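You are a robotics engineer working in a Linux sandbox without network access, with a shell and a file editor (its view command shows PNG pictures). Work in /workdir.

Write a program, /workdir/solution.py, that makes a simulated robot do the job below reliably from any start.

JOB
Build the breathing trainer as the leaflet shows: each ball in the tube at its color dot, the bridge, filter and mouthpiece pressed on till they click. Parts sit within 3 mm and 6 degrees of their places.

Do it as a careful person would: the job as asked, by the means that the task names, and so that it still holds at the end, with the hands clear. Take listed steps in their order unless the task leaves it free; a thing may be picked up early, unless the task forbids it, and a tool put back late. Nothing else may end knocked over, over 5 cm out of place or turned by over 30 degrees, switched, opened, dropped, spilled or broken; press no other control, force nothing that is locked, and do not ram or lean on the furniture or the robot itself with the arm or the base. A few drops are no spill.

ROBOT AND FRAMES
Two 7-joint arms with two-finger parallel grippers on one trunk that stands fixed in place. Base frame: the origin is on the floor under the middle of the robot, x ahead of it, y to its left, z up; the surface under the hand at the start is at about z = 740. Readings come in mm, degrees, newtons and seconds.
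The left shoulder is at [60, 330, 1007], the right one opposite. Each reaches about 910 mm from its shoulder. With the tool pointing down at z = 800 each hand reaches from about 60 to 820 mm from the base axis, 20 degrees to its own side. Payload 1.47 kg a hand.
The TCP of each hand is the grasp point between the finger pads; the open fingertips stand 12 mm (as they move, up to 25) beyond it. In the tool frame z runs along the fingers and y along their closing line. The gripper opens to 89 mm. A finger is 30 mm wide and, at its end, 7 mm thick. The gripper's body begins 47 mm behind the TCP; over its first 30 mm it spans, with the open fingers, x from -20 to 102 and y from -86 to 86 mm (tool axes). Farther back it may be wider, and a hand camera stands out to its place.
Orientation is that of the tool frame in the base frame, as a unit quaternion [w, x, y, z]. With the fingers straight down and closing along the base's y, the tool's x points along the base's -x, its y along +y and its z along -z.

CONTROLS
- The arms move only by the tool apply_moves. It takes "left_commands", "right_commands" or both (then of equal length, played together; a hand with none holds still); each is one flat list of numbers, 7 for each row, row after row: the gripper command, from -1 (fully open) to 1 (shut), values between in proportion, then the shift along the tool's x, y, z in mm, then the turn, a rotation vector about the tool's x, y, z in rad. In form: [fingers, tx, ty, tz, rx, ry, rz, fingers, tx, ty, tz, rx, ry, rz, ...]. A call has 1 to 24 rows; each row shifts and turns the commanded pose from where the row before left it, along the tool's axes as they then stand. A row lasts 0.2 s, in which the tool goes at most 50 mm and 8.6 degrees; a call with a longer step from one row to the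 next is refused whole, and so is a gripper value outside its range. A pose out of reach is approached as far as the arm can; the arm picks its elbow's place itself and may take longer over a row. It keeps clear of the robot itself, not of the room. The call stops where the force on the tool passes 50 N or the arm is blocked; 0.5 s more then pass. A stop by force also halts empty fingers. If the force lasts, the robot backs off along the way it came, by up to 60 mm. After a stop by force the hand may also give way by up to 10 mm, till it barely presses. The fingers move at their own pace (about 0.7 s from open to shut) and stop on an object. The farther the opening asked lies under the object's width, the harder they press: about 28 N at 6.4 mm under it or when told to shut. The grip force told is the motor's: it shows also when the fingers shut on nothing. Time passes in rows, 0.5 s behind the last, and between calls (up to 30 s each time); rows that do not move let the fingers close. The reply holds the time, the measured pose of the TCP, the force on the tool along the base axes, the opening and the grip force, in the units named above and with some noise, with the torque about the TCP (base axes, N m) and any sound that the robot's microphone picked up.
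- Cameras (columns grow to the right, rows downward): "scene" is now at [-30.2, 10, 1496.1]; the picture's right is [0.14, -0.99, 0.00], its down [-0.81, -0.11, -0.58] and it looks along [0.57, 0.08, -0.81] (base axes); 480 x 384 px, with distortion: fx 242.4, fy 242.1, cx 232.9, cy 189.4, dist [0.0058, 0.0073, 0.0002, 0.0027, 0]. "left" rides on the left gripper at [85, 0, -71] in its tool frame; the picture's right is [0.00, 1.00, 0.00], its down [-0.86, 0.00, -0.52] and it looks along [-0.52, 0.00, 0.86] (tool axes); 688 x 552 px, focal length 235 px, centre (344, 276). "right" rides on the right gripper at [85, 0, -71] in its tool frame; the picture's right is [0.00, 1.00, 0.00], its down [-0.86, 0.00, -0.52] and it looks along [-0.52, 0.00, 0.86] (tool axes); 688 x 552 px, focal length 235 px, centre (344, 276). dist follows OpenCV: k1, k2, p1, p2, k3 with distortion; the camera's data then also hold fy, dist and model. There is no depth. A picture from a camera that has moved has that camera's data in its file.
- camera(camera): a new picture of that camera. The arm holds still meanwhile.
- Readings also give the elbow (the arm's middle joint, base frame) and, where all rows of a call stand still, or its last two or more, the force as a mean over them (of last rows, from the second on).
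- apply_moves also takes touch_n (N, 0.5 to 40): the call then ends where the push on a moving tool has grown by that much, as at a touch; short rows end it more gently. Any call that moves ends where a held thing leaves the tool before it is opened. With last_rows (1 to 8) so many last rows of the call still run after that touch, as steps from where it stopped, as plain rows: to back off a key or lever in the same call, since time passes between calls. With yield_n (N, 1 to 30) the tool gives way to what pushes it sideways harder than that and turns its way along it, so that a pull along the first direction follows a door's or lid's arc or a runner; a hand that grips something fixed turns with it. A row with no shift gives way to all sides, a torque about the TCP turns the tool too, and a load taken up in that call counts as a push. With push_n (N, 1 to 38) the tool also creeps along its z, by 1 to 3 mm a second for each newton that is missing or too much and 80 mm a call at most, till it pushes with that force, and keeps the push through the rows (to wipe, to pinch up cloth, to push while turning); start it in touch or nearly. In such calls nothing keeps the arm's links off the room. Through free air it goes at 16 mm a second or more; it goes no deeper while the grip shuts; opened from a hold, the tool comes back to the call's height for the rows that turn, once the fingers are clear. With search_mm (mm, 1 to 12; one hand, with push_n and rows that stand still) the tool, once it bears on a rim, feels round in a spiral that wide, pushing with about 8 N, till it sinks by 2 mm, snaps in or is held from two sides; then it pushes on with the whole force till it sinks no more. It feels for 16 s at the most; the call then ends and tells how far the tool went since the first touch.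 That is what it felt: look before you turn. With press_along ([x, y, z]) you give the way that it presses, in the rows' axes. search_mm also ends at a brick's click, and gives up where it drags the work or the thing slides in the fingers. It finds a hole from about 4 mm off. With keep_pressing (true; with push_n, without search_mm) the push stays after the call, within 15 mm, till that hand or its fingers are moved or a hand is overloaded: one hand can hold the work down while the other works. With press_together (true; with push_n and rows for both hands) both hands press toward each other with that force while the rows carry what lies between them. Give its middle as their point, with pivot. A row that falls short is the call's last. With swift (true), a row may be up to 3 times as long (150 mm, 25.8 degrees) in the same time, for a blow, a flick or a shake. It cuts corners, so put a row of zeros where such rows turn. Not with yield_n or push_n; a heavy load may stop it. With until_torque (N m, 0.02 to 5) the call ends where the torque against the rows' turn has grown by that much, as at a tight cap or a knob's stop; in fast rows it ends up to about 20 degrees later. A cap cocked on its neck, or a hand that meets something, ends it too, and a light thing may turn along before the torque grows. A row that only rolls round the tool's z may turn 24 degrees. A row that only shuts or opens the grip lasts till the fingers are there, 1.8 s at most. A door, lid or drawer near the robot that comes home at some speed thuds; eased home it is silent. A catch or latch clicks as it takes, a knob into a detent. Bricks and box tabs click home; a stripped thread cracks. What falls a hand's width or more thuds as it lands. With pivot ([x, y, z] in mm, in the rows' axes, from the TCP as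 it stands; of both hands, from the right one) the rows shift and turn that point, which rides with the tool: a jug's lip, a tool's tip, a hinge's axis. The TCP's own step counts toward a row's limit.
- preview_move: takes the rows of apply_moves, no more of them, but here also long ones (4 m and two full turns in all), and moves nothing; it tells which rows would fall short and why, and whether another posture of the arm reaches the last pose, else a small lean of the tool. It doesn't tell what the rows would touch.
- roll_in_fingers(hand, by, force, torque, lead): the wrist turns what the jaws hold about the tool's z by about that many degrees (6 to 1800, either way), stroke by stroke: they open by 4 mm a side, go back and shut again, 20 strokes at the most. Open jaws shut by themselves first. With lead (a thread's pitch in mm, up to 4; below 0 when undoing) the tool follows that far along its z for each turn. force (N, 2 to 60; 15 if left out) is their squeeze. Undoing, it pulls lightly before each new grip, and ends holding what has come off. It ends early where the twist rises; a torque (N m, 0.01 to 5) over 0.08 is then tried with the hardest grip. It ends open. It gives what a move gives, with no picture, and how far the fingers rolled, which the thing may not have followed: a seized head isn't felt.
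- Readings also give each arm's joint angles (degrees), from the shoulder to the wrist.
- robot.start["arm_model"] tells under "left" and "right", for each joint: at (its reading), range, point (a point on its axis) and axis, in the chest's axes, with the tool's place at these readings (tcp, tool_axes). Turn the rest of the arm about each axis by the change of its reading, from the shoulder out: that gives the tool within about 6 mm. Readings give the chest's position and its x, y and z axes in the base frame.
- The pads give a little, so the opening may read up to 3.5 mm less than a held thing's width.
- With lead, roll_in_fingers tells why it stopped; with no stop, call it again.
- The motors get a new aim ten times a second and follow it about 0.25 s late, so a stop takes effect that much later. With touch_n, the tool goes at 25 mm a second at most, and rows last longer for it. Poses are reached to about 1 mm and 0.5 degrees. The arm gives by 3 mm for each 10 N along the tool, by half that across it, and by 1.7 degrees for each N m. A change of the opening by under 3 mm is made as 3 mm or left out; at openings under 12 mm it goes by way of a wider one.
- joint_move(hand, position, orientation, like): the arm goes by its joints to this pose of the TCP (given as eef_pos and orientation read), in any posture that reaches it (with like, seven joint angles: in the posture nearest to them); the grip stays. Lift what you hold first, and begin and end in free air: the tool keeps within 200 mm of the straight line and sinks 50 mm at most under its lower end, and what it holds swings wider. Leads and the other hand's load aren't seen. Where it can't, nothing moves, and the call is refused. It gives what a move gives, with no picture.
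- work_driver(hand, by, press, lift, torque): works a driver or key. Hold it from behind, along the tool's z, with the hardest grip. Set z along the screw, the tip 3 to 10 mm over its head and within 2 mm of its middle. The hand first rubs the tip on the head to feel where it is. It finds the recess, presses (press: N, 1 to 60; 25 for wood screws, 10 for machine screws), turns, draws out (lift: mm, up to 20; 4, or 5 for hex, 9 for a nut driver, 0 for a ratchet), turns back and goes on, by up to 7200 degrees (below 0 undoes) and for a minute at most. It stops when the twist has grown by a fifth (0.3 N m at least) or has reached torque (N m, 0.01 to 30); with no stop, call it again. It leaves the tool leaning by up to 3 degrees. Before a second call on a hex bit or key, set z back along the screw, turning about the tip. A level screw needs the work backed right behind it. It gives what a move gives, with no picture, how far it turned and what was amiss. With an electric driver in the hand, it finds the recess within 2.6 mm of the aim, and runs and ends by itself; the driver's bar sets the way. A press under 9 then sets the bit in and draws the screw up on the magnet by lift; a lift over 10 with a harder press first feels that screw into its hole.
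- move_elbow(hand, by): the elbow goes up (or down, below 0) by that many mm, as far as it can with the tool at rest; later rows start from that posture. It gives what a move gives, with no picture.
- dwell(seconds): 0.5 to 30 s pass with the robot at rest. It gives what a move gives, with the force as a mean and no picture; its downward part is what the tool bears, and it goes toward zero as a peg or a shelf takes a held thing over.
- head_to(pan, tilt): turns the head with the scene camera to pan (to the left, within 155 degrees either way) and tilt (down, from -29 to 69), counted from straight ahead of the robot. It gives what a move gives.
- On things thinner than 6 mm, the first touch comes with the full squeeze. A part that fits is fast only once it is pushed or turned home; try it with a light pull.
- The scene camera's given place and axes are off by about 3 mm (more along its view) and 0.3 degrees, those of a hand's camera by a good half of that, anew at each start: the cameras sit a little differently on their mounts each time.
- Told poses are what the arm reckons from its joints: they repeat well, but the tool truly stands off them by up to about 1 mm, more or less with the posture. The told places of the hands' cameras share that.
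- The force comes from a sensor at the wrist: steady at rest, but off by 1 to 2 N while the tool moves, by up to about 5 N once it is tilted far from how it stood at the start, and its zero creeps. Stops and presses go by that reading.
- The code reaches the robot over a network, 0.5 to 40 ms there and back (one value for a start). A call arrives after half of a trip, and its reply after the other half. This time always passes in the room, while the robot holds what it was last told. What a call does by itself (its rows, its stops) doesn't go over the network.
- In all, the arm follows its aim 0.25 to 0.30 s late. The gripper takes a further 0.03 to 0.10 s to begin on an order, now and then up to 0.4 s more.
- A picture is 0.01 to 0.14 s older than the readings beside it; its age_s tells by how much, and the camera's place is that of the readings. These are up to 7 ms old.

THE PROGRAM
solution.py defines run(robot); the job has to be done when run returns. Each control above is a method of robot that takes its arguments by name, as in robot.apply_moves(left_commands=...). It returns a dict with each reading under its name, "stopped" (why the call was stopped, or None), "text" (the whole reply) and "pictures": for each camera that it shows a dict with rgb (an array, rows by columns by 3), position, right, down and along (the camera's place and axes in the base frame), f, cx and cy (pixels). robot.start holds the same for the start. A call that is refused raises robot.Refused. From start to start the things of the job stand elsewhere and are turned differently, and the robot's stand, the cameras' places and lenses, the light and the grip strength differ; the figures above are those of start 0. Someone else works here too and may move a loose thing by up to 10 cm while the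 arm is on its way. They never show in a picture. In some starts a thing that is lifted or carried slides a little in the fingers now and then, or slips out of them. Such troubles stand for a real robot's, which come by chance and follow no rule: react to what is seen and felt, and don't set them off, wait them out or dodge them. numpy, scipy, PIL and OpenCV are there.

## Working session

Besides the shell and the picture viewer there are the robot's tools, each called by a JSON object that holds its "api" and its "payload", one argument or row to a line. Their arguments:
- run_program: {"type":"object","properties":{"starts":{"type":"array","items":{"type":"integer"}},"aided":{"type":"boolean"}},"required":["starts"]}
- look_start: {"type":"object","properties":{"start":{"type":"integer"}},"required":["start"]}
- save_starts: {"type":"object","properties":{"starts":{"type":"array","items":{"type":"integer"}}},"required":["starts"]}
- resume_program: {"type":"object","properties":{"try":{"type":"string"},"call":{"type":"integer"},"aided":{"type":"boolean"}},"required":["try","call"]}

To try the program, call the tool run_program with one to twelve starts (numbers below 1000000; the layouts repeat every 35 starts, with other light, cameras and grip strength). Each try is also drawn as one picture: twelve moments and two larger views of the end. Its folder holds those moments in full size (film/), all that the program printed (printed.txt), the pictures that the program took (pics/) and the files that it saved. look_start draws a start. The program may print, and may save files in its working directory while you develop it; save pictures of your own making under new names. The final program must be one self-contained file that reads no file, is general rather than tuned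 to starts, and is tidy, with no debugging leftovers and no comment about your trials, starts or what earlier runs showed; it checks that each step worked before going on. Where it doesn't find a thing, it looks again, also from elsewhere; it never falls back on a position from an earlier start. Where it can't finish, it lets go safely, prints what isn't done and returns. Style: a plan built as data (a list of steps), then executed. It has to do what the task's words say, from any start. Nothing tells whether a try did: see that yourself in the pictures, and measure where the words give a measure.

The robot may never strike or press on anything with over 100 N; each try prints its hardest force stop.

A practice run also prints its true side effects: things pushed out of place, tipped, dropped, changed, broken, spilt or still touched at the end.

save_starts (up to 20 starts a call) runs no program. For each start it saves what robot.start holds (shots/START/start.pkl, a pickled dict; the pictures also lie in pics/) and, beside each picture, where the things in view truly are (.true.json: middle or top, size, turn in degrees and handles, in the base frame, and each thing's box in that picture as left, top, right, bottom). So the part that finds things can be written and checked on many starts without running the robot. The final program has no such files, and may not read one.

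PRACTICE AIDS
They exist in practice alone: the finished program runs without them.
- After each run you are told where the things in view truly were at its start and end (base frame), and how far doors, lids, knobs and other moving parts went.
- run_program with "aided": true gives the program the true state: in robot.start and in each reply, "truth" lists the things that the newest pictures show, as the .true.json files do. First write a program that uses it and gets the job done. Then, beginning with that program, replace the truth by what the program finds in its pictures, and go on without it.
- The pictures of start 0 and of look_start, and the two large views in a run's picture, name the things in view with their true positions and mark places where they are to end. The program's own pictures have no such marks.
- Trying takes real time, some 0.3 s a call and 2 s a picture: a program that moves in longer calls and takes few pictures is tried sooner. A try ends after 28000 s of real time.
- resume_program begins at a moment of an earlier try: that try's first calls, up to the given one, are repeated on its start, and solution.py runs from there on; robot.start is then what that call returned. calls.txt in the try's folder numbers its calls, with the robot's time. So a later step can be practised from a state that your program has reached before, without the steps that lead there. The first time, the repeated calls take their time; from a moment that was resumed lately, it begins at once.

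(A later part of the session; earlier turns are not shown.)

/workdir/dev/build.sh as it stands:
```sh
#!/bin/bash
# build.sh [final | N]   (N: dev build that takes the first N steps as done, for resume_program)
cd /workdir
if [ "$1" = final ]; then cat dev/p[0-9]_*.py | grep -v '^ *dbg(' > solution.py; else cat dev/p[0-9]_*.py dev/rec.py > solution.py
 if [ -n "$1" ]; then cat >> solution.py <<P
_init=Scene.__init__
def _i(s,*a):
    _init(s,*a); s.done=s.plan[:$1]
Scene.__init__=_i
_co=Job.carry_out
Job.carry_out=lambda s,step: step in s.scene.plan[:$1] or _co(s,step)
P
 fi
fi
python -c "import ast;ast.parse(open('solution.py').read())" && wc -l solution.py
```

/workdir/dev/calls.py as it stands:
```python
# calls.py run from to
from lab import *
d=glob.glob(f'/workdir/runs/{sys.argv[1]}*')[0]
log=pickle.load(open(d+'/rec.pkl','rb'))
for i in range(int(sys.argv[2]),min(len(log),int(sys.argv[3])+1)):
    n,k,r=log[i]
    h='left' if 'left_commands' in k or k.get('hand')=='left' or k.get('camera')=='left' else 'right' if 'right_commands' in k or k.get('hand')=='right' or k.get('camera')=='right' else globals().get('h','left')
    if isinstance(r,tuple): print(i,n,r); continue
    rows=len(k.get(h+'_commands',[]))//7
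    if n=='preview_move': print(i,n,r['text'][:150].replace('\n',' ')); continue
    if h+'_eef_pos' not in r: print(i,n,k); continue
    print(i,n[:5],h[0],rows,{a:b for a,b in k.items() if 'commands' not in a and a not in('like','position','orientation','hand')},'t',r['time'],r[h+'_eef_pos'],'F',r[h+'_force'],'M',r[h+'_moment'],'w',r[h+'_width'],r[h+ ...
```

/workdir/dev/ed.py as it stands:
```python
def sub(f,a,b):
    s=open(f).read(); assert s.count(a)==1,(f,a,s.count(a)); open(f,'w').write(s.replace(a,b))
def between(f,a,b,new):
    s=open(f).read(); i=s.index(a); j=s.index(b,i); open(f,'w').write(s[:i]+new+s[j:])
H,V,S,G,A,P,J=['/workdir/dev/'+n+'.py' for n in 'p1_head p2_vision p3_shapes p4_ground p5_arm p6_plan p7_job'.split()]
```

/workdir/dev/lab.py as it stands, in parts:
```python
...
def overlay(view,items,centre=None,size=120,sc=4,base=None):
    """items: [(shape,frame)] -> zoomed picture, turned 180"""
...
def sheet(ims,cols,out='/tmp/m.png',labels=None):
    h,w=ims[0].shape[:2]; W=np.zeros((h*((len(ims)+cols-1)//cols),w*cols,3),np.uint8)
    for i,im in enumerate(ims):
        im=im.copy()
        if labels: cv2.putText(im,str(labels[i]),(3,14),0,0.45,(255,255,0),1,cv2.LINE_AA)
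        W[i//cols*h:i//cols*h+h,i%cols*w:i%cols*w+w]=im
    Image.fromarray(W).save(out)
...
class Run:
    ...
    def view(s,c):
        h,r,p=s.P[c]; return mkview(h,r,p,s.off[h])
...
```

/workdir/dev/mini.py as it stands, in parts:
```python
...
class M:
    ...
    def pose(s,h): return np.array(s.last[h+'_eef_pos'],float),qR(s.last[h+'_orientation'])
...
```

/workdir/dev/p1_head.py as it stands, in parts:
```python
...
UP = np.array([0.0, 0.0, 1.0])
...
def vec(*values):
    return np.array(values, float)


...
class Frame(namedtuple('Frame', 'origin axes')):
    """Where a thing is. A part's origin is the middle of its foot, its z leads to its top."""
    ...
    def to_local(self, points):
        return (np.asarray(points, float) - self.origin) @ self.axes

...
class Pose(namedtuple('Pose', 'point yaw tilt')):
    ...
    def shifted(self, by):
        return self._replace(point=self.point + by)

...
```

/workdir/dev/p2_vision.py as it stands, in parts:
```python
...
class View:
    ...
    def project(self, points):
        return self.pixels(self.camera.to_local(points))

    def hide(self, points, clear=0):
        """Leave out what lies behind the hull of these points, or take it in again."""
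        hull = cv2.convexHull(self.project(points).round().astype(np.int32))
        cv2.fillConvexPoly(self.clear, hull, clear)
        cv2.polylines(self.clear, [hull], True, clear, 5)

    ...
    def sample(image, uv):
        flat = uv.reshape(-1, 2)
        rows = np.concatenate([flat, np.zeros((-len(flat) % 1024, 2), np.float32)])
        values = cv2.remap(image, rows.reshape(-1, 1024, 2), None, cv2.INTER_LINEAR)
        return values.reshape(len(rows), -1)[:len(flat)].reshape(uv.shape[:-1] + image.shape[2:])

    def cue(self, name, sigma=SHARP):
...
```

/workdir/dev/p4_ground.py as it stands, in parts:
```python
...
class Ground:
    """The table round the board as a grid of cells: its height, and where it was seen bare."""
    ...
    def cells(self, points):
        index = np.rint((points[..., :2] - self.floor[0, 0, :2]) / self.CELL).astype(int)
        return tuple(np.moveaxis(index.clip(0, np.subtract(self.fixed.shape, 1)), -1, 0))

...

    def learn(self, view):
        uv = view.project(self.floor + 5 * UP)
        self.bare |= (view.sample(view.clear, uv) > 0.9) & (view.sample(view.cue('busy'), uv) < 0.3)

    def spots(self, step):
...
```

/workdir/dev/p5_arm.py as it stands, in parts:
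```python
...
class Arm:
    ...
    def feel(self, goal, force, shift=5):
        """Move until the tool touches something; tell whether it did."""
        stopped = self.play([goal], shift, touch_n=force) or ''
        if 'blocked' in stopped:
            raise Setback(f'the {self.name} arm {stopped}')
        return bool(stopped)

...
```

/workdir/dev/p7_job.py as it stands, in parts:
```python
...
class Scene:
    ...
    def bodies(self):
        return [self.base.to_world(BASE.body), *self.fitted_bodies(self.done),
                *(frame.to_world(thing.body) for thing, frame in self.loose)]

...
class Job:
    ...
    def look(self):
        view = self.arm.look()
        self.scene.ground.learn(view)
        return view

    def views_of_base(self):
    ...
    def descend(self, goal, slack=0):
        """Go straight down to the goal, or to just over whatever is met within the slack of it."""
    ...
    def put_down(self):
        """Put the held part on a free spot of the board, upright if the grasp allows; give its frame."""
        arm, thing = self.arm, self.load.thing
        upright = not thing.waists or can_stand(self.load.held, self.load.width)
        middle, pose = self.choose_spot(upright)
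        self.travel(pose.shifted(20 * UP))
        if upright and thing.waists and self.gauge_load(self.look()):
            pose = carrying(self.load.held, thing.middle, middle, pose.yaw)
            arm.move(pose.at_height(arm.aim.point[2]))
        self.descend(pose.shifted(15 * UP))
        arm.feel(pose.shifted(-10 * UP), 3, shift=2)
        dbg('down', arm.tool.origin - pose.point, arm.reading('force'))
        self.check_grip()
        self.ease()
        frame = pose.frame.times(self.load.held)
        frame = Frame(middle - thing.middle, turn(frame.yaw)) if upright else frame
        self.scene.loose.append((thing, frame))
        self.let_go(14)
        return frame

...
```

View /tmp/m.png

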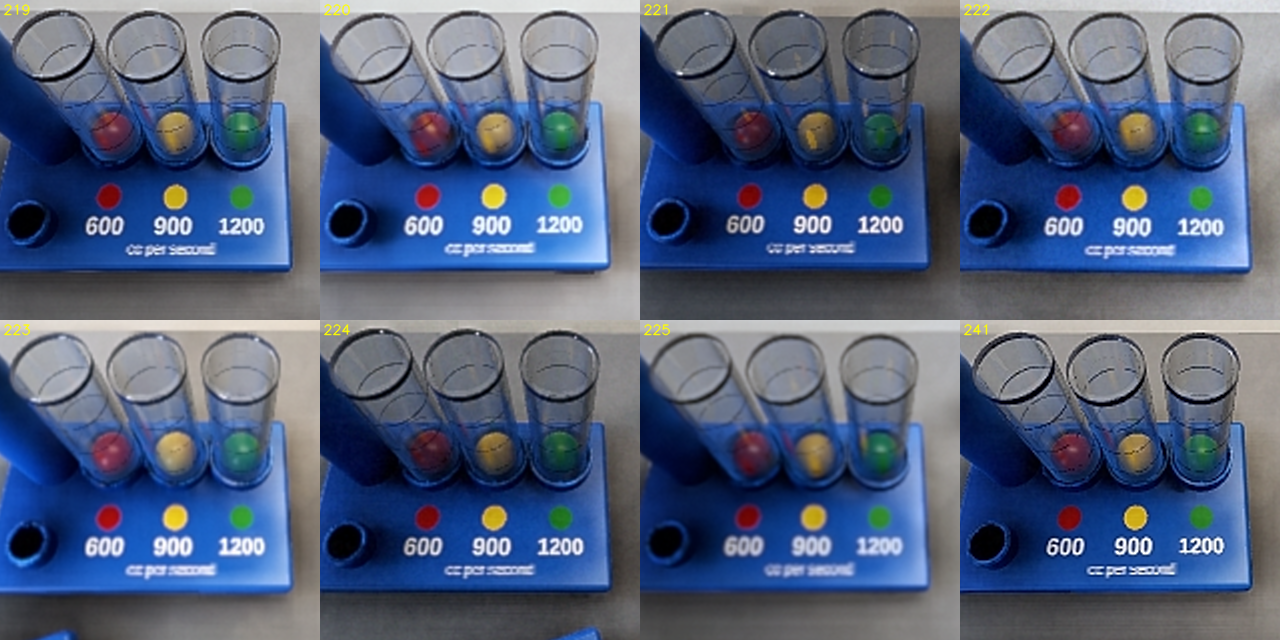

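```bash
cd /workdir && cat > /tmp/a.py <<'E'
from lab import *
R=Run('023_start241')
p=vec(468.9,-215,780)
ims=[];labs=[]
for c in sorted(R.P):
    if c<105 or c>405 or R.P[c][0]=='scene': continue
    v=R.view(c); uv=v.project(p); z=v.camera.to_local(p)[2]
    if z>50 and 10<uv[0]<678 and 10<uv[1]<542:
        ims.append(overlay(v,[],centre=uv,size=160,sc=1)); labs.append(f'{c}{v.hand[0]}')
sheet(ims,8,labels=labs)
E
dev/py /tmp/a.py; grep -n "grasp\|spot\|down\|closed" runs/023_start241/dbg.txt | cut -c1-130 | sed -n 1,60p
```

```text
21:[24] grasp mouthpiece right cost 33.67 [ 494.32 -233.65  780.64] -167.51 -45 40 [-7.22  0.   17.13] refused 0
25:[32] grasp mouthpiece right cost 36.26 [ 457.52 -242.03  780.88] -167.64 -35 43 [-7.59  0.   19.62] refused 0
27:[36] closed 27.2 [-0.02 -0.17  0.02] [0.1 0.  0. ]
28:[39] spot False [ 468.69 -123.83  763.  ] -60.0 -37.86 7.24
30:[42] down [-0.29 -0.47 -3.57] [ 0.  -0.5  0.7]
32:[47] grasp mouthpiece right cost 0.32 [ 463.43 -114.73  781.01] -60.0 35 40 [ 5.41  0.   18.2 ] refused 0
36:[55] grasp mouthpiece right cost 0.33 [ 476.31 -114.15  781.07] -62.57 35 40 [ 5.41  0.   18.2 ] refused 0
40:[63] grasp mouthpiece right cost 0.31 [ 476.91 -115.31  780.31] -62.22 35 40 [ 5.41  0.   18.2 ] refused 0
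42:[67] closed 23.6 [ 0.49 -0.09  0.59] [ 0.4 -0.4  0.1]
43:[69] spot True [ 468.69 -103.83  791.5 ] -90.0 -57.79 4.65
61:[92] grasp tube left cost 3.09 [583.55 167.14 770.95] 179.51 -35 44 [-5.41  0.   18.05] refused 0
65:[100] grasp tube left cost 1.5 [584.75 168.11 772.29] 180.02 -35 44 [-5.41  0.   18.05] refused 0
67:[104] closed 27.2 [0.95 0.99 0.61] [-0.4 -0.3 -0.2]
68:[106] spot True [ 448.93 -104.65  801.5 ] 0.0 56.79 7.3
71:[113] down [1.   0.04 0.  ] [-0.7 -0.6 -0.1]
73:[118] grasp mouthpiece right cost 28.76 [607.71 -22.48 771.36] -69.75 35 32 [ 5.41  0.   18.2 ] refused 0
78:[128] grasp mouthpiece right cost 28.79 [610.03 -20.99 771.98] -70.03 35 32 [ 5.41  0.   18.2 ] refused 0
80:[132] closed 24.0 [ 0.07  0.29 -0.08] [-0.4  0.1  0.7]
81:[134] spot True [ 468.93 -204.65  791.5 ] -90.0 -55.53 5.9
84:[140] down [-0.43 -0.23 13.23] [ 0.4 -0.2  0.9]
86:[145] grasp tube right cost 0.34 [ 448.93 -104.65  852.76] -75.0 0 44 [ 0.    0.   11.76] refused 0
89:[150] grasp tube right cost 0.17 [ 450.48 -104.87  852.76] -60.0 0 44 [ 0.    0.   11.76] refused 0
91:[154] closed 26.8 [ 0.02 -0.03  1.04] [0.3 0.2 0.8]
101:[177] grasp tube left cost 0.03 [373.86 169.49 852.76] 60.0 0 44 [ 0.    0.   11.76] refused 0
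105:[185] grasp tube left cost 0.03 [374.14 169.48 852.76] 60.0 0 44 [ 0.    0.   11.76] refused 0
107:[189] closed 28.0 [-0.54 -0.88  0.94] [-0.2  0.4  0. ]
117:[210] grasp tube left cost 0.16 [418.35 239.65 852.76] 90.0 0 44 [ 0.    0.   11.76] refused 0
120:[215] grasp tube left cost 0.16 [419.55 239.19 852.76] 90.0 0 44 [ 0.    0.   11.76] refused 0
122:[219] closed 28.0 [-0.25 -0.09  0.04] [-0.2  0.2  0.1]
132:[241] grasp red ball right cost 1.62 [ 286.16 -221.99  776.96] -135.0 0 38 [ 0.    0.   16.96] refused 0
136:[248] grasp red ball right cost 0.78 [ 286.76 -223.48  776.96] -135.0 0 38 [ 0.    0.   16.96] refused 0
138:[252] closed 21.2 [ 0.54 -0.12  0.34] [-0.3 -0.1  0.5]
143:[267] grasp yellow ball left cost 2.62 [291.31 205.33 776.96] 30.0 0 38 [ 0.    0.   16.96] refused 0
147:[274] grasp yellow ball left cost 4.37 [288.78 204.04 776.96] 30.0 0 38 [-4.    0.   16.96] refused 0
149:[278] closed 21.2 [ 0.22 -0.04 -0.36] [-0.3  0.1  0. ]
154:[293] grasp green ball right cost 0.89 [266.03 -83.72 776.96] -90.0 0 38 [ 0.    0.   16.96] refused 0
158:[300] grasp green ball right cost 0.55 [266.92 -84.91 776.96] -90.0 0 38 [ 0.    0.   16.96] refused 0
160:[304] closed 21.2 [-0.12 -0.19  0.54] [ 0.1 -0.6  0.6]
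165:[319] grasp bridge right cost 1.52 [311.37  16.33 778.54] -86.87 0 48 [ 0.    0.   14.54] refused 0
168:[324] grasp bridge right cost 0.57 [310.9   14.2  778.54] -87.01 0 48 [ 0.    0.   14.54] refused 0
170:[328] closed 32.0 [-0.4   0.5   0.46] [ 0.  -0.6  1. ]
188:[356] grasp filter right cost 0.3 [ 401.5  -159.65  779.81] -75.0 22 62 [ 0.    0.   11.66] refused 0
191:[361] grasp filter right cost 0.13 [ 401.81 -159.44  779.81] -75.0 22 62 [ 0.    0.   11.66] refused 0
193:[365] closed 45.6 [ 0.69  0.64 -0.61] [-0.1 -0.1  0.3]
214:[397] grasp mouthpiece right cost 1.02 [ 468.93 -204.65  834.  ] -82.73 0 33 [ 0.  0. 13.] refused 0
226:[423] grasp mouthpiece right cost 14.94 [ 472.19 -271.45  771.57] -70.1 -55 40 [-8.29  0.   15.32] refused 0
231:[433] grasp mouthpiece right cost 11.32 [ 471.27 -272.41  772.14] -70.71 -55 40 [-8.29  0.   15.32] refused 0
233:[437] closed 24.0 [ 0.13 -0.19  0.56] [0.8 0.2 0.7]
234:[439] spot True [ 409.48 -124.36  791.5 ] -240.0 45.93 5.35
244:[464] grasp mouthpiece right cost 1.15 [ 354.07 -135.86  783.51] -19.88 35 40 [ 5.41  0.   18.2 ] refused 0
249:[474] grasp mouthpiece right cost 0.71 [ 353.35 -135.29  781.72] -20.41 35 40 [ 5.41  0.   18.2 ] refused 0
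251:[478] closed 25.2 [-0.15  0.19  0.38] [ 0.2  0.2 -0.1]
252:[480] spot True [ 469.14 -124.84  791.5 ] -90.0 -54.95 5.36
255:[487] down [-0.36  0.33  2.5 ] [0.3 0.4 0.7]
257:[492] grasp mouthpiece right cost 1.46 [ 469.14 -124.84  834.  ] -11.04 0 33 [ 0.  0. 13.] refused 0
260:[497] grasp mouthpiece right cost 0.58 [ 467.96 -126.62  834.  ] -14.88 0 33 [ 0.  0. 13.] refused 0
262:[501] closed 16.8 [ 0.04 -0.98 -0.6 ] [ 0.2  0.5 -0.2]
```

View /tmp/m.png

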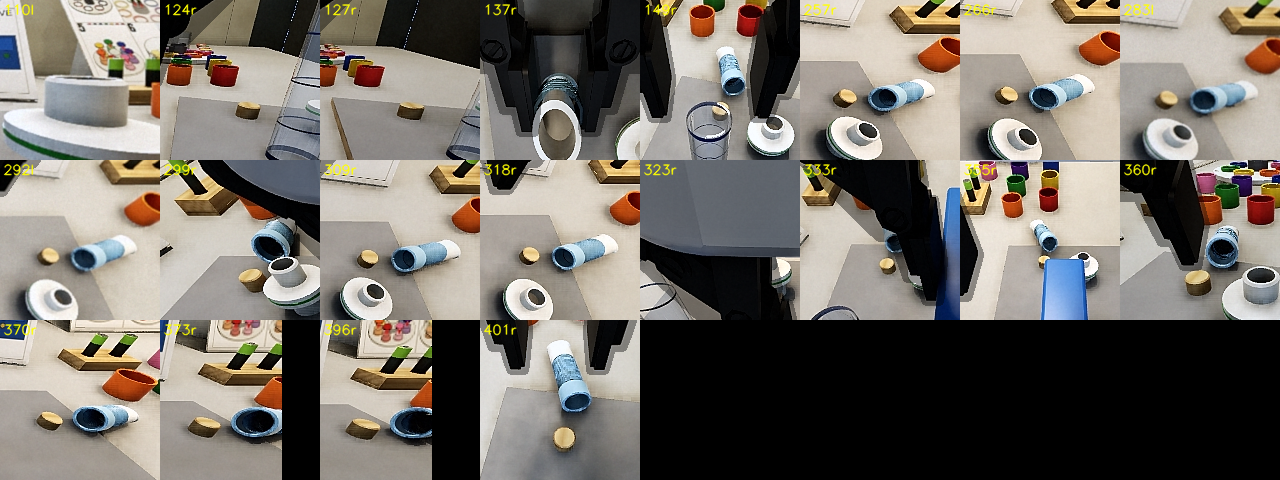

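```bash
cd /workdir && sed -n 43,52p runs/023_start241/dbg.txt | cut -c1-150; cat > /tmp/a.py <<'E'
from lab import *
R=Run('023_start241')
board=Frame(vec(390,20,749),np.eye(3))
ims=[];labs=[]
for c in sorted(R.P):
    if c<70 or c>134 or R.P[c][0]=='scene': continue
    v=R.view(c); g=Ground(board,None); g.learn(v)
    i,j=g.cells(vec(470,-200,0)); sub=g.bare[i-30:i+30,j-30:j+30]
    uv=v.project(vec(470,-200,754))
    print(c,v.hand,g.bare[i-3:i+4,j-3:j+4].mean().round(2),uv.round(), v.camera.origin.round(), v.camera.to_local(vec(470,-200,754)).round())
    ims.append(cv2.resize(np.dstack([sub*255]*3).astype(np.uint8),(160,160),interpolation=0)); labs.append(c)
    ims.append(overlay(v,[],centre=uv.clip(0,700),size=80,sc=2)); labs.append(c)
sheet(ims,8,labels=labs)
E
dev/py /tmp/a.py
```

```text
[69] spot True [ 468.69 -103.83  791.5 ] -90.0 -57.79 4.65
[70] SETBACK the right arm stopped in row 14 (right hand): the held thing left the tool; the commanded pose is now the measured one
[74] travel right [ 328.69  -88.83 1000.  ] -35.0 0 [ 77.9 -26.6 -30.8 133.1 -14.1  70.6 -90.2]
[78] travel right [ 388.69 -238.83 1000.  ] -35.0 0 [  67.4  -37.3  -41.8  135.4  -24.5   75.5 -106.5]
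[81] travel right [ 350. -360. 1050.] -60 0 [ 49.9 -50.6 -36.2 134.  -27.3  90.4 -95.7]
[85] travel left [ 328.69  131.17 1000.  ] 35.0 0 [  12.8  -29.7   19.7  137.6   10.2   70.9 -118.1]
[89] travel left [ 388.69  281.17 1000.  ] 35.0 0 [   4.2  -28.4    3.8  138.1    1.8   70.3 -138.1]
[91] base [407.95  19.94 749.  ] 0.74 0.7
[91]   found red ball [ 286.16 -221.99  760.  ] 0.0 0.84
[91]   found yellow ball [291.31 205.33 760.  ] 0.0 0.87
76 right 0.04 [338. 311.] [ 258.  -40. 1074.] [ -9.  63. 411.]
80 right 0.45 [398. 239.] [ 318. -189. 1073.] [ 79. -53. 341.]
87 left 0.22 [ 42. 142.] [ 260.   83. 1070.] [-352. -155.  275.]
91 left 0.0 [-157.  -30.] [ 318.  231. 1071.] [-441. -269.  207.]
96 left 0.0 [928. 488.] [614. 211. 928.] [413. 150. 166.]
99 left 0.0 [872. 493.] [613. 166. 928.] [368. 151. 164.]
110 left 0.43 [189. 218.] [ 325. -104.  794.] [-96. -36. 146.]
124 right 0.16 [204. 295.] [526.  67. 833.] [-145.   21.  243.]
127 right 0.12 [160. 297.] [568.  83. 834.] [-190.   22.  244.]
```

View /tmp/m.png

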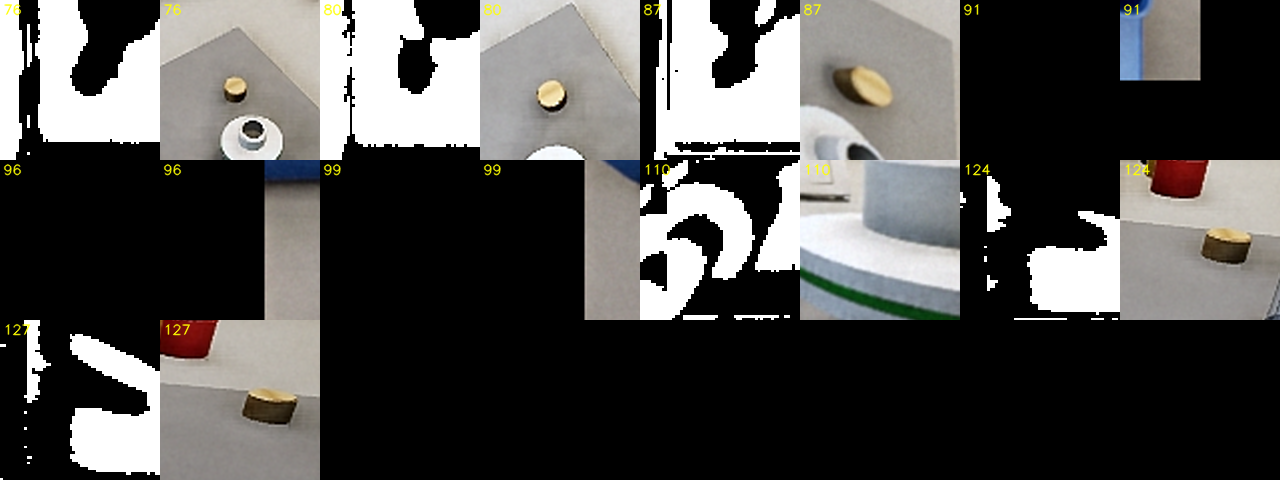

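```bash
cd /workdir && grep -h "\] down" runs/01[89]*/dbg.txt runs/023*/dbg.txt | awk '{print $0}' | sed 's/\] \[.*//' | sed 's/.*\[//' | awk '{printf "%s ", $3}'; echo; grep -h "left the tool" runs/01[5-9]*/dbg.txt runs/023*/dbg.txt | wc -l; for r in 225 221 222; do grep -B6 -A14 SETBACK runs/023_start$r/dbg.txt | grep -v "travel\|push\|found" | cut -c1-210; echo; done; dev/py dev/calls.py 023_start241 67 71 | cut -c1-260;  dev/py dev/calls.py 023_start241 438 442 | cut -c1-260
```

```text
1.92 15.78 -0.6 -1.35 -9.62 -0.26 1.39 -0.05 0.59 0.05 1.27 2.02 -0.42 0.12 0.93 -0.36 -0.3 -0.3 1.7 -0.01 0.8 1.31 -3.57 0. 13.23 2.5 
4
[250] hover bridge [354.84  90.24 759.5 ] -0.7 0.0 shift 0.67 score 0.73
[251] grasp bridge left cost 0.44 [354.84  90.24 778.54] 89.3 0 48 [ 0.    0.   14.54] refused 0
[255] closed 32.0 [ 0.06 -0.44 -0.14] [ 0.4 -0.2 -0.2]
[256] stance [np.float64(24.05737909066796), np.float64(27.723565869380124)]
[257] SETBACK the left arm stopped in row 6 (left hand): the held thing left the tool; the commanded pose is now the measured one
[278] base [456.03  71.38 749.  ] 0.17 0.74
[278] survey [('filter', [442.0, -103.0, 768.0], 0), ('mouthpiece', [517.0, -77.0, 792.0], 0), ('bridge', [373.0, 106.0, 760.0], 0)]
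[279] grasp bridge left cost 18.54 [373.31 105.51 778.54] 88.76 0 40 [ 0.    0.   14.54] refused 0
[285] hover bridge [372.18 105.63 759.5 ] -2.25 0.0 shift 1.14 score 0.73

[277] eased [1.2 2.6 2.6]
[283] seated bridge on the tubes [ 0.4  -1.12  0.  ] 1.04 0.47
[284] grasp filter right cost 0.42 [ 487.04 -154.35  779.81] -45.0 22 62 [ 0.    0.   11.66] refused 0
[290] hover filter [ 497.08 -157.97  768.5 ] 0.0 0.0 shift 6.98 score 0.09
[290] SETBACK the filter is not where it was
[311] base [509.75  20.38 749.  ] 0.24 0.63
[311] survey [('mouthpiece', [565.0, -124.0, 792.0], 0), ('filter', [516.0, -101.0, 768.0], 0)]
[312] grasp filter right cost 21.96 [ 517.98 -104.17  802.65] -240.0 10 38 [ 0.    0.   20.46] refused 0
[319] hover filter [ 517.03 -102.57  768.5 ] 0.0 0.0 shift 1.68 score 0.64
[320] grasp filter right cost 22.95 [ 519.55 -105.08  802.65] -225.0 10 38 [ 0.    0.   20.46] refused 0

[221] base [409.73  20.02 749.  ] 0.08 0.76
[230] seated green ball in its tube 49.43 0.82
[231] grasp bridge left cost 1.49 [296.68  78.84 778.54] 118.92 0 48 [ 0.    0.   14.54] refused 0
[237] hover bridge [293.18  75.09 759.5 ] 30.86 0.0 shift 5.13 score 0.37
[237] SETBACK the bridge is not where it was
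[258] base [410.55  18.78 749.  ] -0.27 0.71
[258] survey [('filter', [403.0, -163.0, 768.0], 0), ('mouthpiece', [469.0, -124.0, 792.0], 0), ('bridge', [307.0, 51.0, 760.0], 0)]
[259] grasp bridge left cost 1.55 [306.51  51.35 778.54] 120.59 0 48 [ 0.    0.   14.54] refused 0
[265] hover bridge [307.96  50.81 759.5 ] 30.81 0.0 shift 1.55 score 0.67

67 apply r 1 {} t 98.3 [477.4, -115.4, 780.9] F [0.4, -0.4, 0.1] M [0.04, 0.03, 0.01] w 23.6 27.4  
68 apply r 2 {} t 99.3 [477.6, -115.7, 799.2] F [0.1, -0.4, 0.0] M [0.05, 0.03, 0.03] w 23.6 27.7  
69 preview_move every row is in reach
70 apply r 16 {} t 102.7 [470.2, -121.1, 815.9] F [0.1, -0.3, 0.8] M [-0.03, 0.01, 0.02] w 0.0 21.4 stopped in row 14 (right hand): the held thing left the tool; the commanded pose is now the measured one 
71 apply r 3 {} t 103.8 [469.8, -121.4, 840.7] F [-0.2, -0.2, 0.3] M [0.01, -0.03, -0.02] w 0.0 21.5  
438 apply r 2 {} t 565.1 [470.9, -272.4, 790.3] F [0.2, 0.6, 0.7] M [-0.15, -0.03, 0.06] w 24.0 27.8  
439 preview_move every row is in reach
440 apply r 24 {} t 570.9 [432.6, -176.2, 853.0] F [-0.1, 0.1, 0.1] M [-0.02, -0.03, 0.01] w 24.0 27.8  
441 apply r 11 {} t 572.3 [426.5, -160.0, 852.0] F [0.7, 0.2, 0.0] M [-0.01, 0.08, 0.05] w 0.0 21.6 stopped in row 5 (right hand): the held thing left the tool; the commanded pose is now the measured one 
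442 apply r 3 {} t 573.4 [426.8, -160.3, 877.2] F [0.4, 0.2, 0.2] M [-0.03, 0.02, 0.04] w 0.0 21.9  
```

```bash
cd /workdir && grep -B7 -A6 "\] down .* \(15.78\|-9.62\)" runs/01[89]*/dbg.txt | grep -v "travel" | sed 's/runs\///; s/dbg.txt//' | cut -c1-190
```

```text
018_start164/-[60] hover tube [632.51  59.75 754.52] -2.18 90.48 shift 1.55 score 0.33
018_start164/-[61] grasp tube left cost 3.64 [627.52  59.95 770.34] -2.18 9 44 [ 0.  0. 16.] refused 0
018_start164/-[65] closed 27.7 [-0.42 -0.05 -0.04] [1.  0.4 0. ]
018_start164/-[67] spot True [ 518.47 -154.87  801.5 ] 150.0 -80.52 8.23
018_start164/-[71] in hand tube foot off [ 0.17  0.05 -0.39] turn [ 0.14 -0.01  0.  ] score 0.43 0.46 w 27.7
018_start164/:[74] down [ 0.29 -1.08 15.78] [ 4.7  8.4 -2.3]
018_start164/-[76] eased [ 4.7  8.4 -2.1]
018_start164/-[79] grasp mouthpiece right cost 3.02 [ 638.61 -241.67  769.7 ] -175.12 -45 40 [-7.22  0.   17.13] refused 0
018_start164/-[88] hover mouthpiece [ 641.08 -241.18  749.48] -171.13 95.64 shift 2.92 score 0.44
--
018_start169/-[54] hover mouthpiece [ 569.66 -207.44  765.55] 61.59 85.45 shift 4.59 score 0.47
018_start169/-[55] grasp mouthpiece right cost 0.78 [ 569.9  -206.97  783.12] -117.13 35 40 [ 5.41  0.   18.2 ] refused 0
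018_start169/-[59] closed 23.9 [ 0.4  -0.03 -0.12] [-0.6 -0.2 -0.3]
018_start169/-[61] spot True [ 588.24 -203.9   791.5 ] -120.0 -50.45 4.59
018_start169/-[64] in hand mouthpiece foot off [  0.77  -0.55 -10.98] turn [-0.65 -0.59  0.96] score 0.51 0.61 w 23.6
018_start169/:[67] down [-0.76 -0.2  -9.62] [0.  0.3 0.3]
018_start169/-[69] eased [-0.1  0.3  0.3]
018_start169/-[72] grasp tube left cost 0.13 [669.3  129.49 852.76] 60.0 0 44 [ 0.    0.   11.76] refused 0
018_start169/-[78] hover tube [669.16 128.09 801.5 ] 0.0 0.0 shift 1.41 score 0.38
018_start169/-[79] grasp tube left cost 0.13 [669.16 128.09 852.76] 60.0 0 44 [ 0.    0.   11.76] refused 0
```

```bash
cd /workdir/dev && python - <<'E'
from ed import *
sub(V,'''    def hide(self, points, clear=0):
        """Leave out what lies behind the hull of these points, or take it in again."""
        hull = cv2.convexHull(self.project(points).round().astype(np.int32))
''','''    def hull(self, points):
        return cv2.convexHull(self.project(points).round().astype(np.int32))

    def hide(self, points, clear=0):
        """Leave out what lies behind the hull of these points, or take it in again."""
        hull = self.hull(points)
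''')
sub(G,'''    def learn(self, view):
        uv = view.project(self.floor + 5 * UP)
        self.bare |= (view.sample(view.clear, uv) > 0.9) & (view.sample(view.cue('busy'), uv) < 0.3)
''','''    def learn(self, view, bodies=()):
        """Note where a view shows bare floor; from close by, the faces of the bodies would pass for it."""
        plain = view.clear * (1 - view.cue('busy'))
        for body in bodies:
            cv2.fillConvexPoly(plain, view.hull(body[::7]), 0)
        self.bare |= view.sample(plain, view.project(self.floor + 5 * UP)) > 0.7

    def cover(self, spot):
        self.bare &= np.linalg.norm(self.floor[..., :2] - spot[:2], axis=-1) > 12
''')
sub(J,'''        self.scene.ground.learn(view)
        return view
''','''        if not self.load:
            self.scene.ground.learn(view, self.scene.bodies())
        return view
''')
sub(J,'''        self.descend(pose.shifted(15 * UP))
        arm.feel(pose.shifted(-10''','''        self.scene.ground.cover(middle)
        self.descend(pose.shifted(8 * UP))
        arm.feel(pose.shifted(-10''')
E
cd /workdir && dev/build.sh
```

```text
1708 solution.py
```

{"api": "run_program", "payload": {
  "starts": [226,227,228,229,230,231,232,233]
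}}

```text
start 226: the program ran to its end; ended at 462 s after 367 calls; force stops 0; side effects: none; picture: runs/024_start226/film.png
truly, at the start (base frame, mm): air tube middle [470.0, 48.0, 801.0], turned 26.0 degrees; float ball middle [242.0, -198.0, 751.0], turned 45.0 degrees; air tube middle [420.0, 140.0, 801.0], turned -90.0 degrees; float ball middle [240.0, 145.0, 751.0], turned -168.0 degrees; air tube middle [375.0, 70.0, 801.0], turned -90.0 degrees; float ball middle [356.0, -208.0, 760.0], turned -98.0 degrees; top bridge middle [292.0, -88.0, 759.0], turned 87.0 degrees; air filter middle [419.0, -202.0, 768.0], turned 83.0 degrees; hose mouthpiece middle [491.0, -260.0, 762.0], turned -46.0 degrees; trainer base middle [408.0, -80.0, 809.0], turned -90.0 degrees; trainer kit board middle [390.0, -80.0, 750.0], turned -90.0 degrees; breathing trainer leaflet middle [729.0, 33.0, 873.0], turned -71.0 degrees
truly, at the end (base frame, mm): air tube middle [429.0, -62.0, 817.0], turned 55.0 degrees; float ball middle [430.0, -62.0, 776.0], turned 45.0 degrees; air tube middle [429.0, -130.0, 817.0], turned -76.0 degrees; float ball middle [430.0, -95.0, 776.0], turned -167.0 degrees; air tube middle [429.0, -96.0, 817.0], turned -61.0 degrees; float ball middle [429.0, -130.0, 776.0], turned -84.0 degrees; top bridge middle [429.0, -79.0, 873.0], turned 90.0 degrees; air filter middle [386.0, -28.0, 785.0], turned 5.0 degrees; hose mouthpiece middle [386.0, -27.0, 834.0], turned 88.0 degrees; day cup middle [460.0, -474.0, 755.0], turned -90.0 degrees; day cup middle [530.0, -453.0, 755.0], turned -90.0 degrees; day cup middle [460.0, -547.0, 755.0], turned -90.0 degrees; day cup middle [530.0, -525.0, 755.0], turned -90.0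 degrees; timer battery middle [610.0, -467.0, 769.0], turned -90.0 degrees; trainer base middle [409.0, -79.0, 809.0], turned -91.0 degrees; day cup middle [460.0, -620.0, 755.0], turned -90.0 degrees

start 227: the program ran to its end; ended at 647 s after 497 calls; force stops 0; side effects: none; picture: runs/024_start227/film.png
truly, at the start (base frame, mm): air tube middle [543.0, 70.0, 801.0], turned -179.0 degrees; float ball middle [341.0, -298.0, 760.0], turned 126.0 degrees; air tube middle [470.0, 140.0, 801.0], turned -90.0 degrees; float ball middle [322.0, 129.0, 760.0], turned 180.0 degrees; air tube middle [425.0, 70.0, 801.0], turned -90.0 degrees; float ball middle [292.0, -182.0, 751.0], turned -139.0 degrees; top bridge middle [349.0, -5.0, 759.0], turned 108.0 degrees; air filter middle [455.0, -220.0, 768.0], turned -90.0 degrees; hose mouthpiece middle [485.0, -347.0, 760.0], turned 174.0 degrees; day cup middle [580.0, -453.0, 755.0], turned -90.0 degrees; day cup middle [510.0, -474.0, 755.0], turned -90.0 degrees; timer battery middle [660.0, -467.0, 769.0], turned -90.0 degrees; trainer base middle [458.0, -80.0, 809.0], turned -90.0 degrees; trainer kit board middle [440.0, -80.0, 750.0], turned -90.0 degrees; battery block middle [660.0, -490.0, 749.0], turned -90.0 degrees; timer battery middle [660.0, -513.0, 769.0], turned -90.0 degrees
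truly, at the end (base frame, mm): air tube middle [485.0, -95.0, 817.0], turned -160.0 degrees; float ball middle [483.0, -61.0, 776.0], turned -80.0 degrees; air tube middle [487.0, -128.0, 817.0], turned -72.0 degrees; float ball middle [485.0, -94.0, 776.0], turned 105.0 degrees; air tube middle [483.0, -60.0, 817.0], turned -57.0 degrees; float ball middle [488.0, -128.0, 776.0], turned -137.0 degrees; top bridge middle [484.0, -77.0, 873.0], turned 93.0 degrees; air filter middle [437.0, -29.0, 785.0], turned -74.0 degrees; hose mouthpiece middle [437.0, -28.0, 834.0], turned -90.0 degrees; day cup middle [510.0, -474.0, 755.0], turned -90.0 degrees; day cup middle [510.0, -547.0, 755.0], turned -90.0 degrees; day cup middle [580.0, -453.0, 755.0], turned -90.0 degrees; day cup middle [580.0, -525.0, 755.0], turned -90.0 degrees; trainer base middle [464.0, -79.0, 809.0], turned -87.0 degrees; trainer kit board middle [440.0, -80.0, 750.0], turned -90.0 degrees; day cup middle [510.0, -620.0, 755.0], turned -90.0 degrees
bridge on the tubes: the bridge does not go in

start 228: the program ran to its end; ended at 489 s after 373 calls; force stops 0; side effects: none; picture: runs/024_start228/film.png
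truly, at the start (base frame, mm): air tube middle [536.0, 89.0, 801.0], turned 142.0 degrees; float ball middle [410.0, -253.0, 760.0], turned -40.0 degrees; air tube middle [470.0, 190.0, 801.0], turned -90.0 degrees; float ball middle [337.0, 160.0, 760.0], turned 58.0 degrees; air tube middle [442.0, 101.0, 801.0], turned -88.0 degrees; float ball middle [256.0, -114.0, 751.0], turned -173.0 degrees; top bridge middle [355.0, -10.0, 759.0], turned -90.0 degrees; air filter middle [432.0, -147.0, 768.0], turned -167.0 degrees; hose mouthpiece middle [528.0, -196.0, 761.0], turned -174.0 degrees; trainer base middle [458.0, -30.0, 809.0], turned -90.0 degrees; trainer kit board middle [440.0, -30.0, 750.0], turned -90.0 degrees
truly, at the end (base frame, mm): air tube middle [479.0, -47.0, 817.0], turned 156.0 degrees; float ball middle [480.0, -13.0, 776.0], turned 78.0 degrees; air tube middle [479.0, -82.0, 817.0], turned -75.0 degrees; float ball middle [479.0, -48.0, 776.0], turned 42.0 degrees; air tube middle [480.0, -14.0, 818.0], turned -58.0 degrees; float ball middle [479.0, -81.0, 776.0], turned -174.0 degrees; top bridge middle [479.0, -31.0, 873.0], turned -90.0 degrees; air filter middle [436.0, 21.0, 785.0], turned -109.0 degrees; hose mouthpiece middle [436.0, 22.0, 833.0], turned -93.0 degrees; day cup middle [510.0, -424.0, 755.0], turned -90.0 degrees; day cup middle [510.0, -497.0, 755.0], turned -90.0 degrees; day cup middle [580.0, -403.0, 755.0], turned -90.0 degrees; day cup middle [580.0, -475.0, 755.0], turned -90.0 degrees; day cup middle [510.0, -570.0, 755.0], turned -90.0 degrees; day cup middle [580.0, -547.0, 755.0], turned -90.0 degrees; timer battery middle [660.0, -417.0, 769.0], turned -90.0 degrees
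filter on the port: the filter is not where it was

start 229: the program ran to its end; ended at 590 s after 463 calls; force stops 0; side effects: none; picture: runs/024_start229/film.png
truly, at the start (base frame, mm): air tube middle [489.0, 211.0, 801.0], turned -72.0 degrees; float ball middle [320.0, -130.0, 760.0], turned -90.0 degrees; air tube middle [420.0, 290.0, 801.0], turned -90.0 degrees; float ball middle [262.0, 277.0, 760.0], turned -42.0 degrees; air tube middle [384.0, 186.0, 801.0], turned 73.0 degrees; float ball middle [259.0, 37.0, 760.0], turned 141.0 degrees; top bridge middle [305.0, 90.0, 759.0], turned -90.0 degrees; air filter middle [389.0, -104.0, 768.0], turned 19.0 degrees; hose mouthpiece middle [460.0, -140.0, 791.0], turned -90.0 degrees; trainer base middle [408.0, 70.0, 809.0], turned -90.0 degrees; trainer kit board middle [390.0, 70.0, 750.0], turned -90.0 degrees; breathing trainer leaflet middle [706.0, 5.0, 873.0], turned -106.0 degrees; day cup middle [530.0, -303.0, 755.0], turned -90.0 degrees; day cup middle [460.0, -324.0, 755.0], turned -90.0 degrees; timer battery middle [610.0, -317.0, 769.0], turned -90.0 degrees; day cup middle [530.0, -375.0, 755.0], turned -90.0 degrees
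truly, at the end (base frame, mm): air tube middle [429.0, 54.0, 817.0], turned -58.0 degrees; float ball middle [429.0, 88.0, 776.0], turned -24.0 degrees; air tube middle [430.0, 21.0, 817.0], turned -83.0 degrees; float ball middle [262.0, 628.0, 751.0], turned -16.0 degrees; air tube middle [429.0, 88.0, 817.0], turned 103.0 degrees; float ball middle [260.0, 324.0, 760.0], turned -176.0 degrees; top bridge middle [306.0, 90.0, 759.0], turned -90.0 degrees; air filter middle [428.0, -155.0, 768.0], turned 56.0 degrees; hose mouthpiece middle [462.0, -139.0, 791.0], turned -89.0 degrees; day cup middle [460.0, -324.0, 755.0], turned -90.0 degrees; day cup middle [460.0, -397.0, 755.0], turned -90.0 degrees; day cup middle [460.0, -470.0, 755.0], turned -90.0 degrees; day cup middle [530.0, -375.0, 755.0], turned -90.0 degrees; day cup middle [530.0, -303.0, 755.0], turned -90.0 degrees; day cup middle [530.0, -447.0, 755.0], turned -90.0 degrees; timer battery middle [610.0, -363.0, 769.0], turned -90.0 degrees
yellow ball in its tube: the yellow ball is not where it was
yellow ball in its tube: the yellow ball is not to be seen
yellow ball in its tube: the yellow ball is not to be seen
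yellow ball in its tube: the yellow ball is not to be seen
yellow ball in its tube: the yellow ball is not to be seen
yellow ball in its tube: the yellow ball is not to be seen
not done: yellow ball in its tube
not done: green ball in its tube
not done: bridge on the tubes
not done: filter on the port
not done: mouthpiece on the filter

start 230: the program ran to its end; ended at 443 s after 350 calls; force stops 0; side effects: none; picture: runs/024_start230/film.png
truly, at the start (base frame, mm): air tube middle [484.0, -30.0, 801.0], turned -146.0 degrees; float ball middle [325.0, -310.0, 760.0], turned 60.0 degrees; air tube middle [384.0, 115.0, 801.0], turned -117.0 degrees; float ball middle [271.0, 90.0, 760.0], turned 35.0 degrees; air tube middle [358.0, 45.0, 801.0], turned -143.0 degrees; float ball middle [285.0, -253.0, 760.0], turned -133.0 degrees; top bridge middle [305.0, -60.0, 759.0], turned -90.0 degrees; air filter middle [398.0, -282.0, 768.0], turned -78.0 degrees; hose mouthpiece middle [548.0, -352.0, 753.0], turned -66.0 degrees; trainer base middle [408.0, -80.0, 809.0], turned -90.0 degrees; breathing trainer leaflet middle [766.0, -2.0, 873.0], turned -108.0 degrees; trainer kit board middle [390.0, -80.0, 750.0], turned -90.0 degrees; day cup middle [530.0, -453.0, 755.0], turned -90.0 degrees; day cup middle [460.0, -474.0, 755.0], turned -90.0 degrees; timer battery middle [610.0, -467.0, 769.0], turned -90.0 degrees; day cup middle [530.0, -525.0, 755.0], turned -90.0 degrees
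truly, at the end (base frame, mm): air tube middle [430.0, -63.0, 817.0], turned -83.0 degrees; float ball middle [431.0, -63.0, 776.0], turned 136.0 degrees; air tube middle [430.0, -131.0, 817.0], turned -87.0 degrees; float ball middle [431.0, -97.0, 776.0], turned -11.0 degrees; air tube middle [430.0, -97.0, 817.0], turned -113.0 degrees; float ball middle [431.0, -131.0, 776.0], turned -73.0 degrees; top bridge middle [430.0, -80.0, 873.0], turned -89.0 degrees; air filter middle [386.0, -28.0, 785.0], turned -63.0 degrees; hose mouthpiece middle [386.0, -28.0, 834.0], turned 89.0 degrees; day cup middle [460.0, -474.0, 755.0], turned -90.0 degrees; day cup middle [530.0, -453.0, 755.0], turned -90.0 degrees; day cup middle [460.0, -547.0, 755.0], turned -90.0 degrees; day cup middle [530.0, -525.0, 755.0], turned -90.0 degrees; timer battery middle [610.0, -467.0, 769.0], turned -90.0 degrees; trainer base middle [410.0, -80.0, 809.0], turned -90.0 degrees; day cup middle [460.0, -620.0, 755.0], turned -90.0 degrees

start 231: the program ran to its end; ended at 484 s after 378 calls; force stops 0; side effects: none; picture: runs/024_start231/film.png
truly, at the start (base frame, mm): air tube middle [501.0, 160.0, 801.0], turned 62.0 degrees; float ball middle [359.0, -201.0, 760.0], turned 105.0 degrees; air tube middle [420.0, 240.0, 801.0], turned -90.0 degrees; float ball middle [351.0, 206.0, 760.0], turned -110.0 degrees; air tube middle [375.0, 145.0, 801.0], turned -22.0 degrees; float ball middle [265.0, -155.0, 760.0], turned -150.0 degrees; top bridge middle [308.0, -34.0, 759.0], turned 89.0 degrees; air filter middle [417.0, -155.0, 768.0], turned -141.0 degrees; hose mouthpiece middle [481.0, -256.0, 757.0], turned 40.0 degrees; trainer base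 middle [408.0, 20.0, 809.0], turned -90.0 degrees; trainer kit board middle [390.0, 20.0, 750.0], turned -90.0 degrees; breathing trainer leaflet middle [745.0, -37.0, 873.0], turned -102.0 degrees; day cup middle [530.0, -353.0, 755.0], turned -90.0 degrees; day cup middle [460.0, -374.0, 755.0], turned -90.0 degrees; timer battery middle [610.0, -367.0, 769.0], turned -90.0 degrees; battery block middle [610.0, -390.0, 749.0], turned -90.0 degrees
truly, at the end (base frame, mm): air tube middle [429.0, 4.0, 817.0], turned 77.0 degrees; float ball middle [429.0, 38.0, 776.0], turned 165.0 degrees; air tube middle [429.0, -29.0, 818.0], turned -91.0 degrees; float ball middle [429.0, 4.0, 776.0], turned 100.0 degrees; air tube middle [428.0, 38.0, 817.0], turned -8.0 degrees; float ball middle [429.0, -30.0, 776.0], turned -90.0 degrees; top bridge middle [429.0, 21.0, 873.0], turned 91.0 degrees; air filter middle [384.0, 72.0, 785.0], turned 69.0 degrees; hose mouthpiece middle [385.0, 73.0, 834.0], turned 90.0 degrees; day cup middle [460.0, -374.0, 755.0], turned -90.0 degrees; day cup middle [460.0, -447.0, 755.0], turned -90.0 degrees; day cup middle [530.0, -353.0, 755.0], turned -90.0 degrees; day cup middle [530.0, -425.0, 755.0], turned -90.0 degrees; day cup middle [460.0, -520.0, 755.0], turned -90.0 degrees; day cup middle [530.0, -497.0, 755.0], turned -90.0 degrees; timer battery middle [610.0, -367.0, 769.0], turned -90.0 degrees

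start 232: the program ran to its end; ended at 446 s after 352 calls; force stops 0; side effects: none; picture: runs/024_start232/film.png
truly, at the start (base frame, mm): air tube middle [507.0, 249.0, 801.0], turned -115.0 degrees; float ball middle [240.0, -111.0, 751.0], turned -179.0 degrees; air tube middle [420.0, 290.0, 801.0], turned -90.0 degrees; float ball middle [260.0, 301.0, 760.0], turned 164.0 degrees; air tube middle [399.0, 180.0, 801.0], turned 35.0 degrees; float ball middle [287.0, -56.0, 760.0], turned 56.0 degrees; top bridge middle [277.0, 149.0, 759.0], turned 72.0 degrees; air filter middle [401.0, -95.0, 768.0], turned -134.0 degrees; hose mouthpiece middle [433.0, -176.0, 762.0], turned -175.0 degrees; trainer base middle [408.0, 70.0, 809.0], turned -90.0 degrees; trainer kit board middle [390.0, 70.0, 750.0], turned -90.0 degrees; day cup middle [460.0, -324.0, 755.0], turned -90.0 degrees; day cup middle [530.0, -303.0, 755.0], turned -90.0 degrees; breathing trainer leaflet middle [736.0, 74.0, 873.0], turned -107.0 degrees; timer battery middle [610.0, -317.0, 769.0], turned -90.0 degrees
truly, at the end (base frame, mm): air tube middle [430.0, 51.0, 817.0], turned -115.0 degrees; float ball middle [431.0, 85.0, 776.0], turned 173.0 degrees; air tube middle [430.0, 17.0, 817.0], turned -91.0 degrees; float ball middle [429.0, 50.0, 776.0], turned 90.0 degrees; air tube middle [431.0, 85.0, 817.0], turned 63.0 degrees; float ball middle [430.0, 17.0, 776.0], turned 78.0 degrees; top bridge middle [430.0, 68.0, 873.0], turned 90.0 degrees; air filter middle [387.0, 119.0, 785.0], turned -104.0 degrees; hose mouthpiece middle [387.0, 120.0, 834.0], turned 89.0 degrees; day cup middle [460.0, -324.0, 755.0], turned -90.0 degrees;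 day cup middle [460.0, -397.0, 755.0], turned -90.0 degrees; day cup middle [460.0, -470.0, 755.0], turned -90.0 degrees; day cup middle [530.0, -375.0, 755.0], turned -90.0 degrees; day cup middle [530.0, -303.0, 755.0], turned -90.0 degrees; day cup middle [530.0, -447.0, 755.0], turned -90.0 degrees; timer battery middle [610.0, -363.0, 769.0], turned -90.0 degrees

start 233: the program ran to its end; ended at 480 s after 382 calls; force stops 0; side effects: none; picture: runs/024_start233/film.png
truly, at the start (base frame, mm): air tube middle [486.0, 136.0, 801.0], turned 106.0 degrees; float ball middle [262.0, -253.0, 751.0], turned 163.0 degrees; air tube middle [420.0, 240.0, 801.0], turned -90.0 degrees; float ball middle [291.0, 202.0, 760.0], turned -47.0 degrees; air tube middle [375.0, 170.0, 801.0], turned -90.0 degrees; float ball middle [314.0, -89.0, 760.0], turned 72.0 degrees; top bridge middle [303.0, 66.0, 759.0], turned 72.0 degrees; air filter middle [405.0, -120.0, 768.0], turned -90.0 degrees; hose mouthpiece middle [520.0, -167.0, 761.0], turned -85.0 degrees; trainer base middle [408.0, 20.0, 809.0], turned -90.0 degrees; trainer kit board middle [390.0, 20.0, 750.0], turned -90.0 degrees; breathing trainer leaflet middle [733.0, -64.0, 873.0], turned -105.0 degrees; day cup middle [530.0, -353.0, 755.0], turned -90.0 degrees; day cup middle [460.0, -374.0, 755.0], turned -90.0 degrees; timer battery middle [610.0, -367.0, 769.0], turned -90.0 degrees; day cup middle [530.0, -425.0, 755.0], turned -90.0 degrees
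truly, at the end (base frame, mm): air tube middle [430.0, 36.0, 817.0], turned 134.0 degrees; float ball middle [431.0, 36.0, 776.0], turned -104.0 degrees; air tube middle [429.0, -32.0, 817.0], turned -83.0 degrees; float ball middle [429.0, 2.0, 776.0], turned -78.0 degrees; air tube middle [429.0, 2.0, 817.0], turned -75.0 degrees; float ball middle [428.0, -33.0, 776.0], turned 146.0 degrees; top bridge middle [430.0, 19.0, 873.0], turned 89.0 degrees; air filter middle [387.0, 71.0, 785.0], turned -90.0 degrees; hose mouthpiece middle [387.0, 73.0, 833.0], turned -92.0 degrees; day cup middle [460.0, -374.0, 755.0], turned -90.0 degrees; day cup middle [460.0, -447.0, 755.0], turned -90.0 degrees; day cup middle [530.0, -353.0, 755.0], turned -90.0 degrees; day cup middle [530.0, -425.0, 755.0], turned -90.0 degrees; day cup middle [460.0, -520.0, 755.0], turned -90.0 degrees; day cup middle [530.0, -497.0, 755.0], turned -90.0 degrees; timer battery middle [610.0, -367.0, 769.0], turned -90.0 degrees
```

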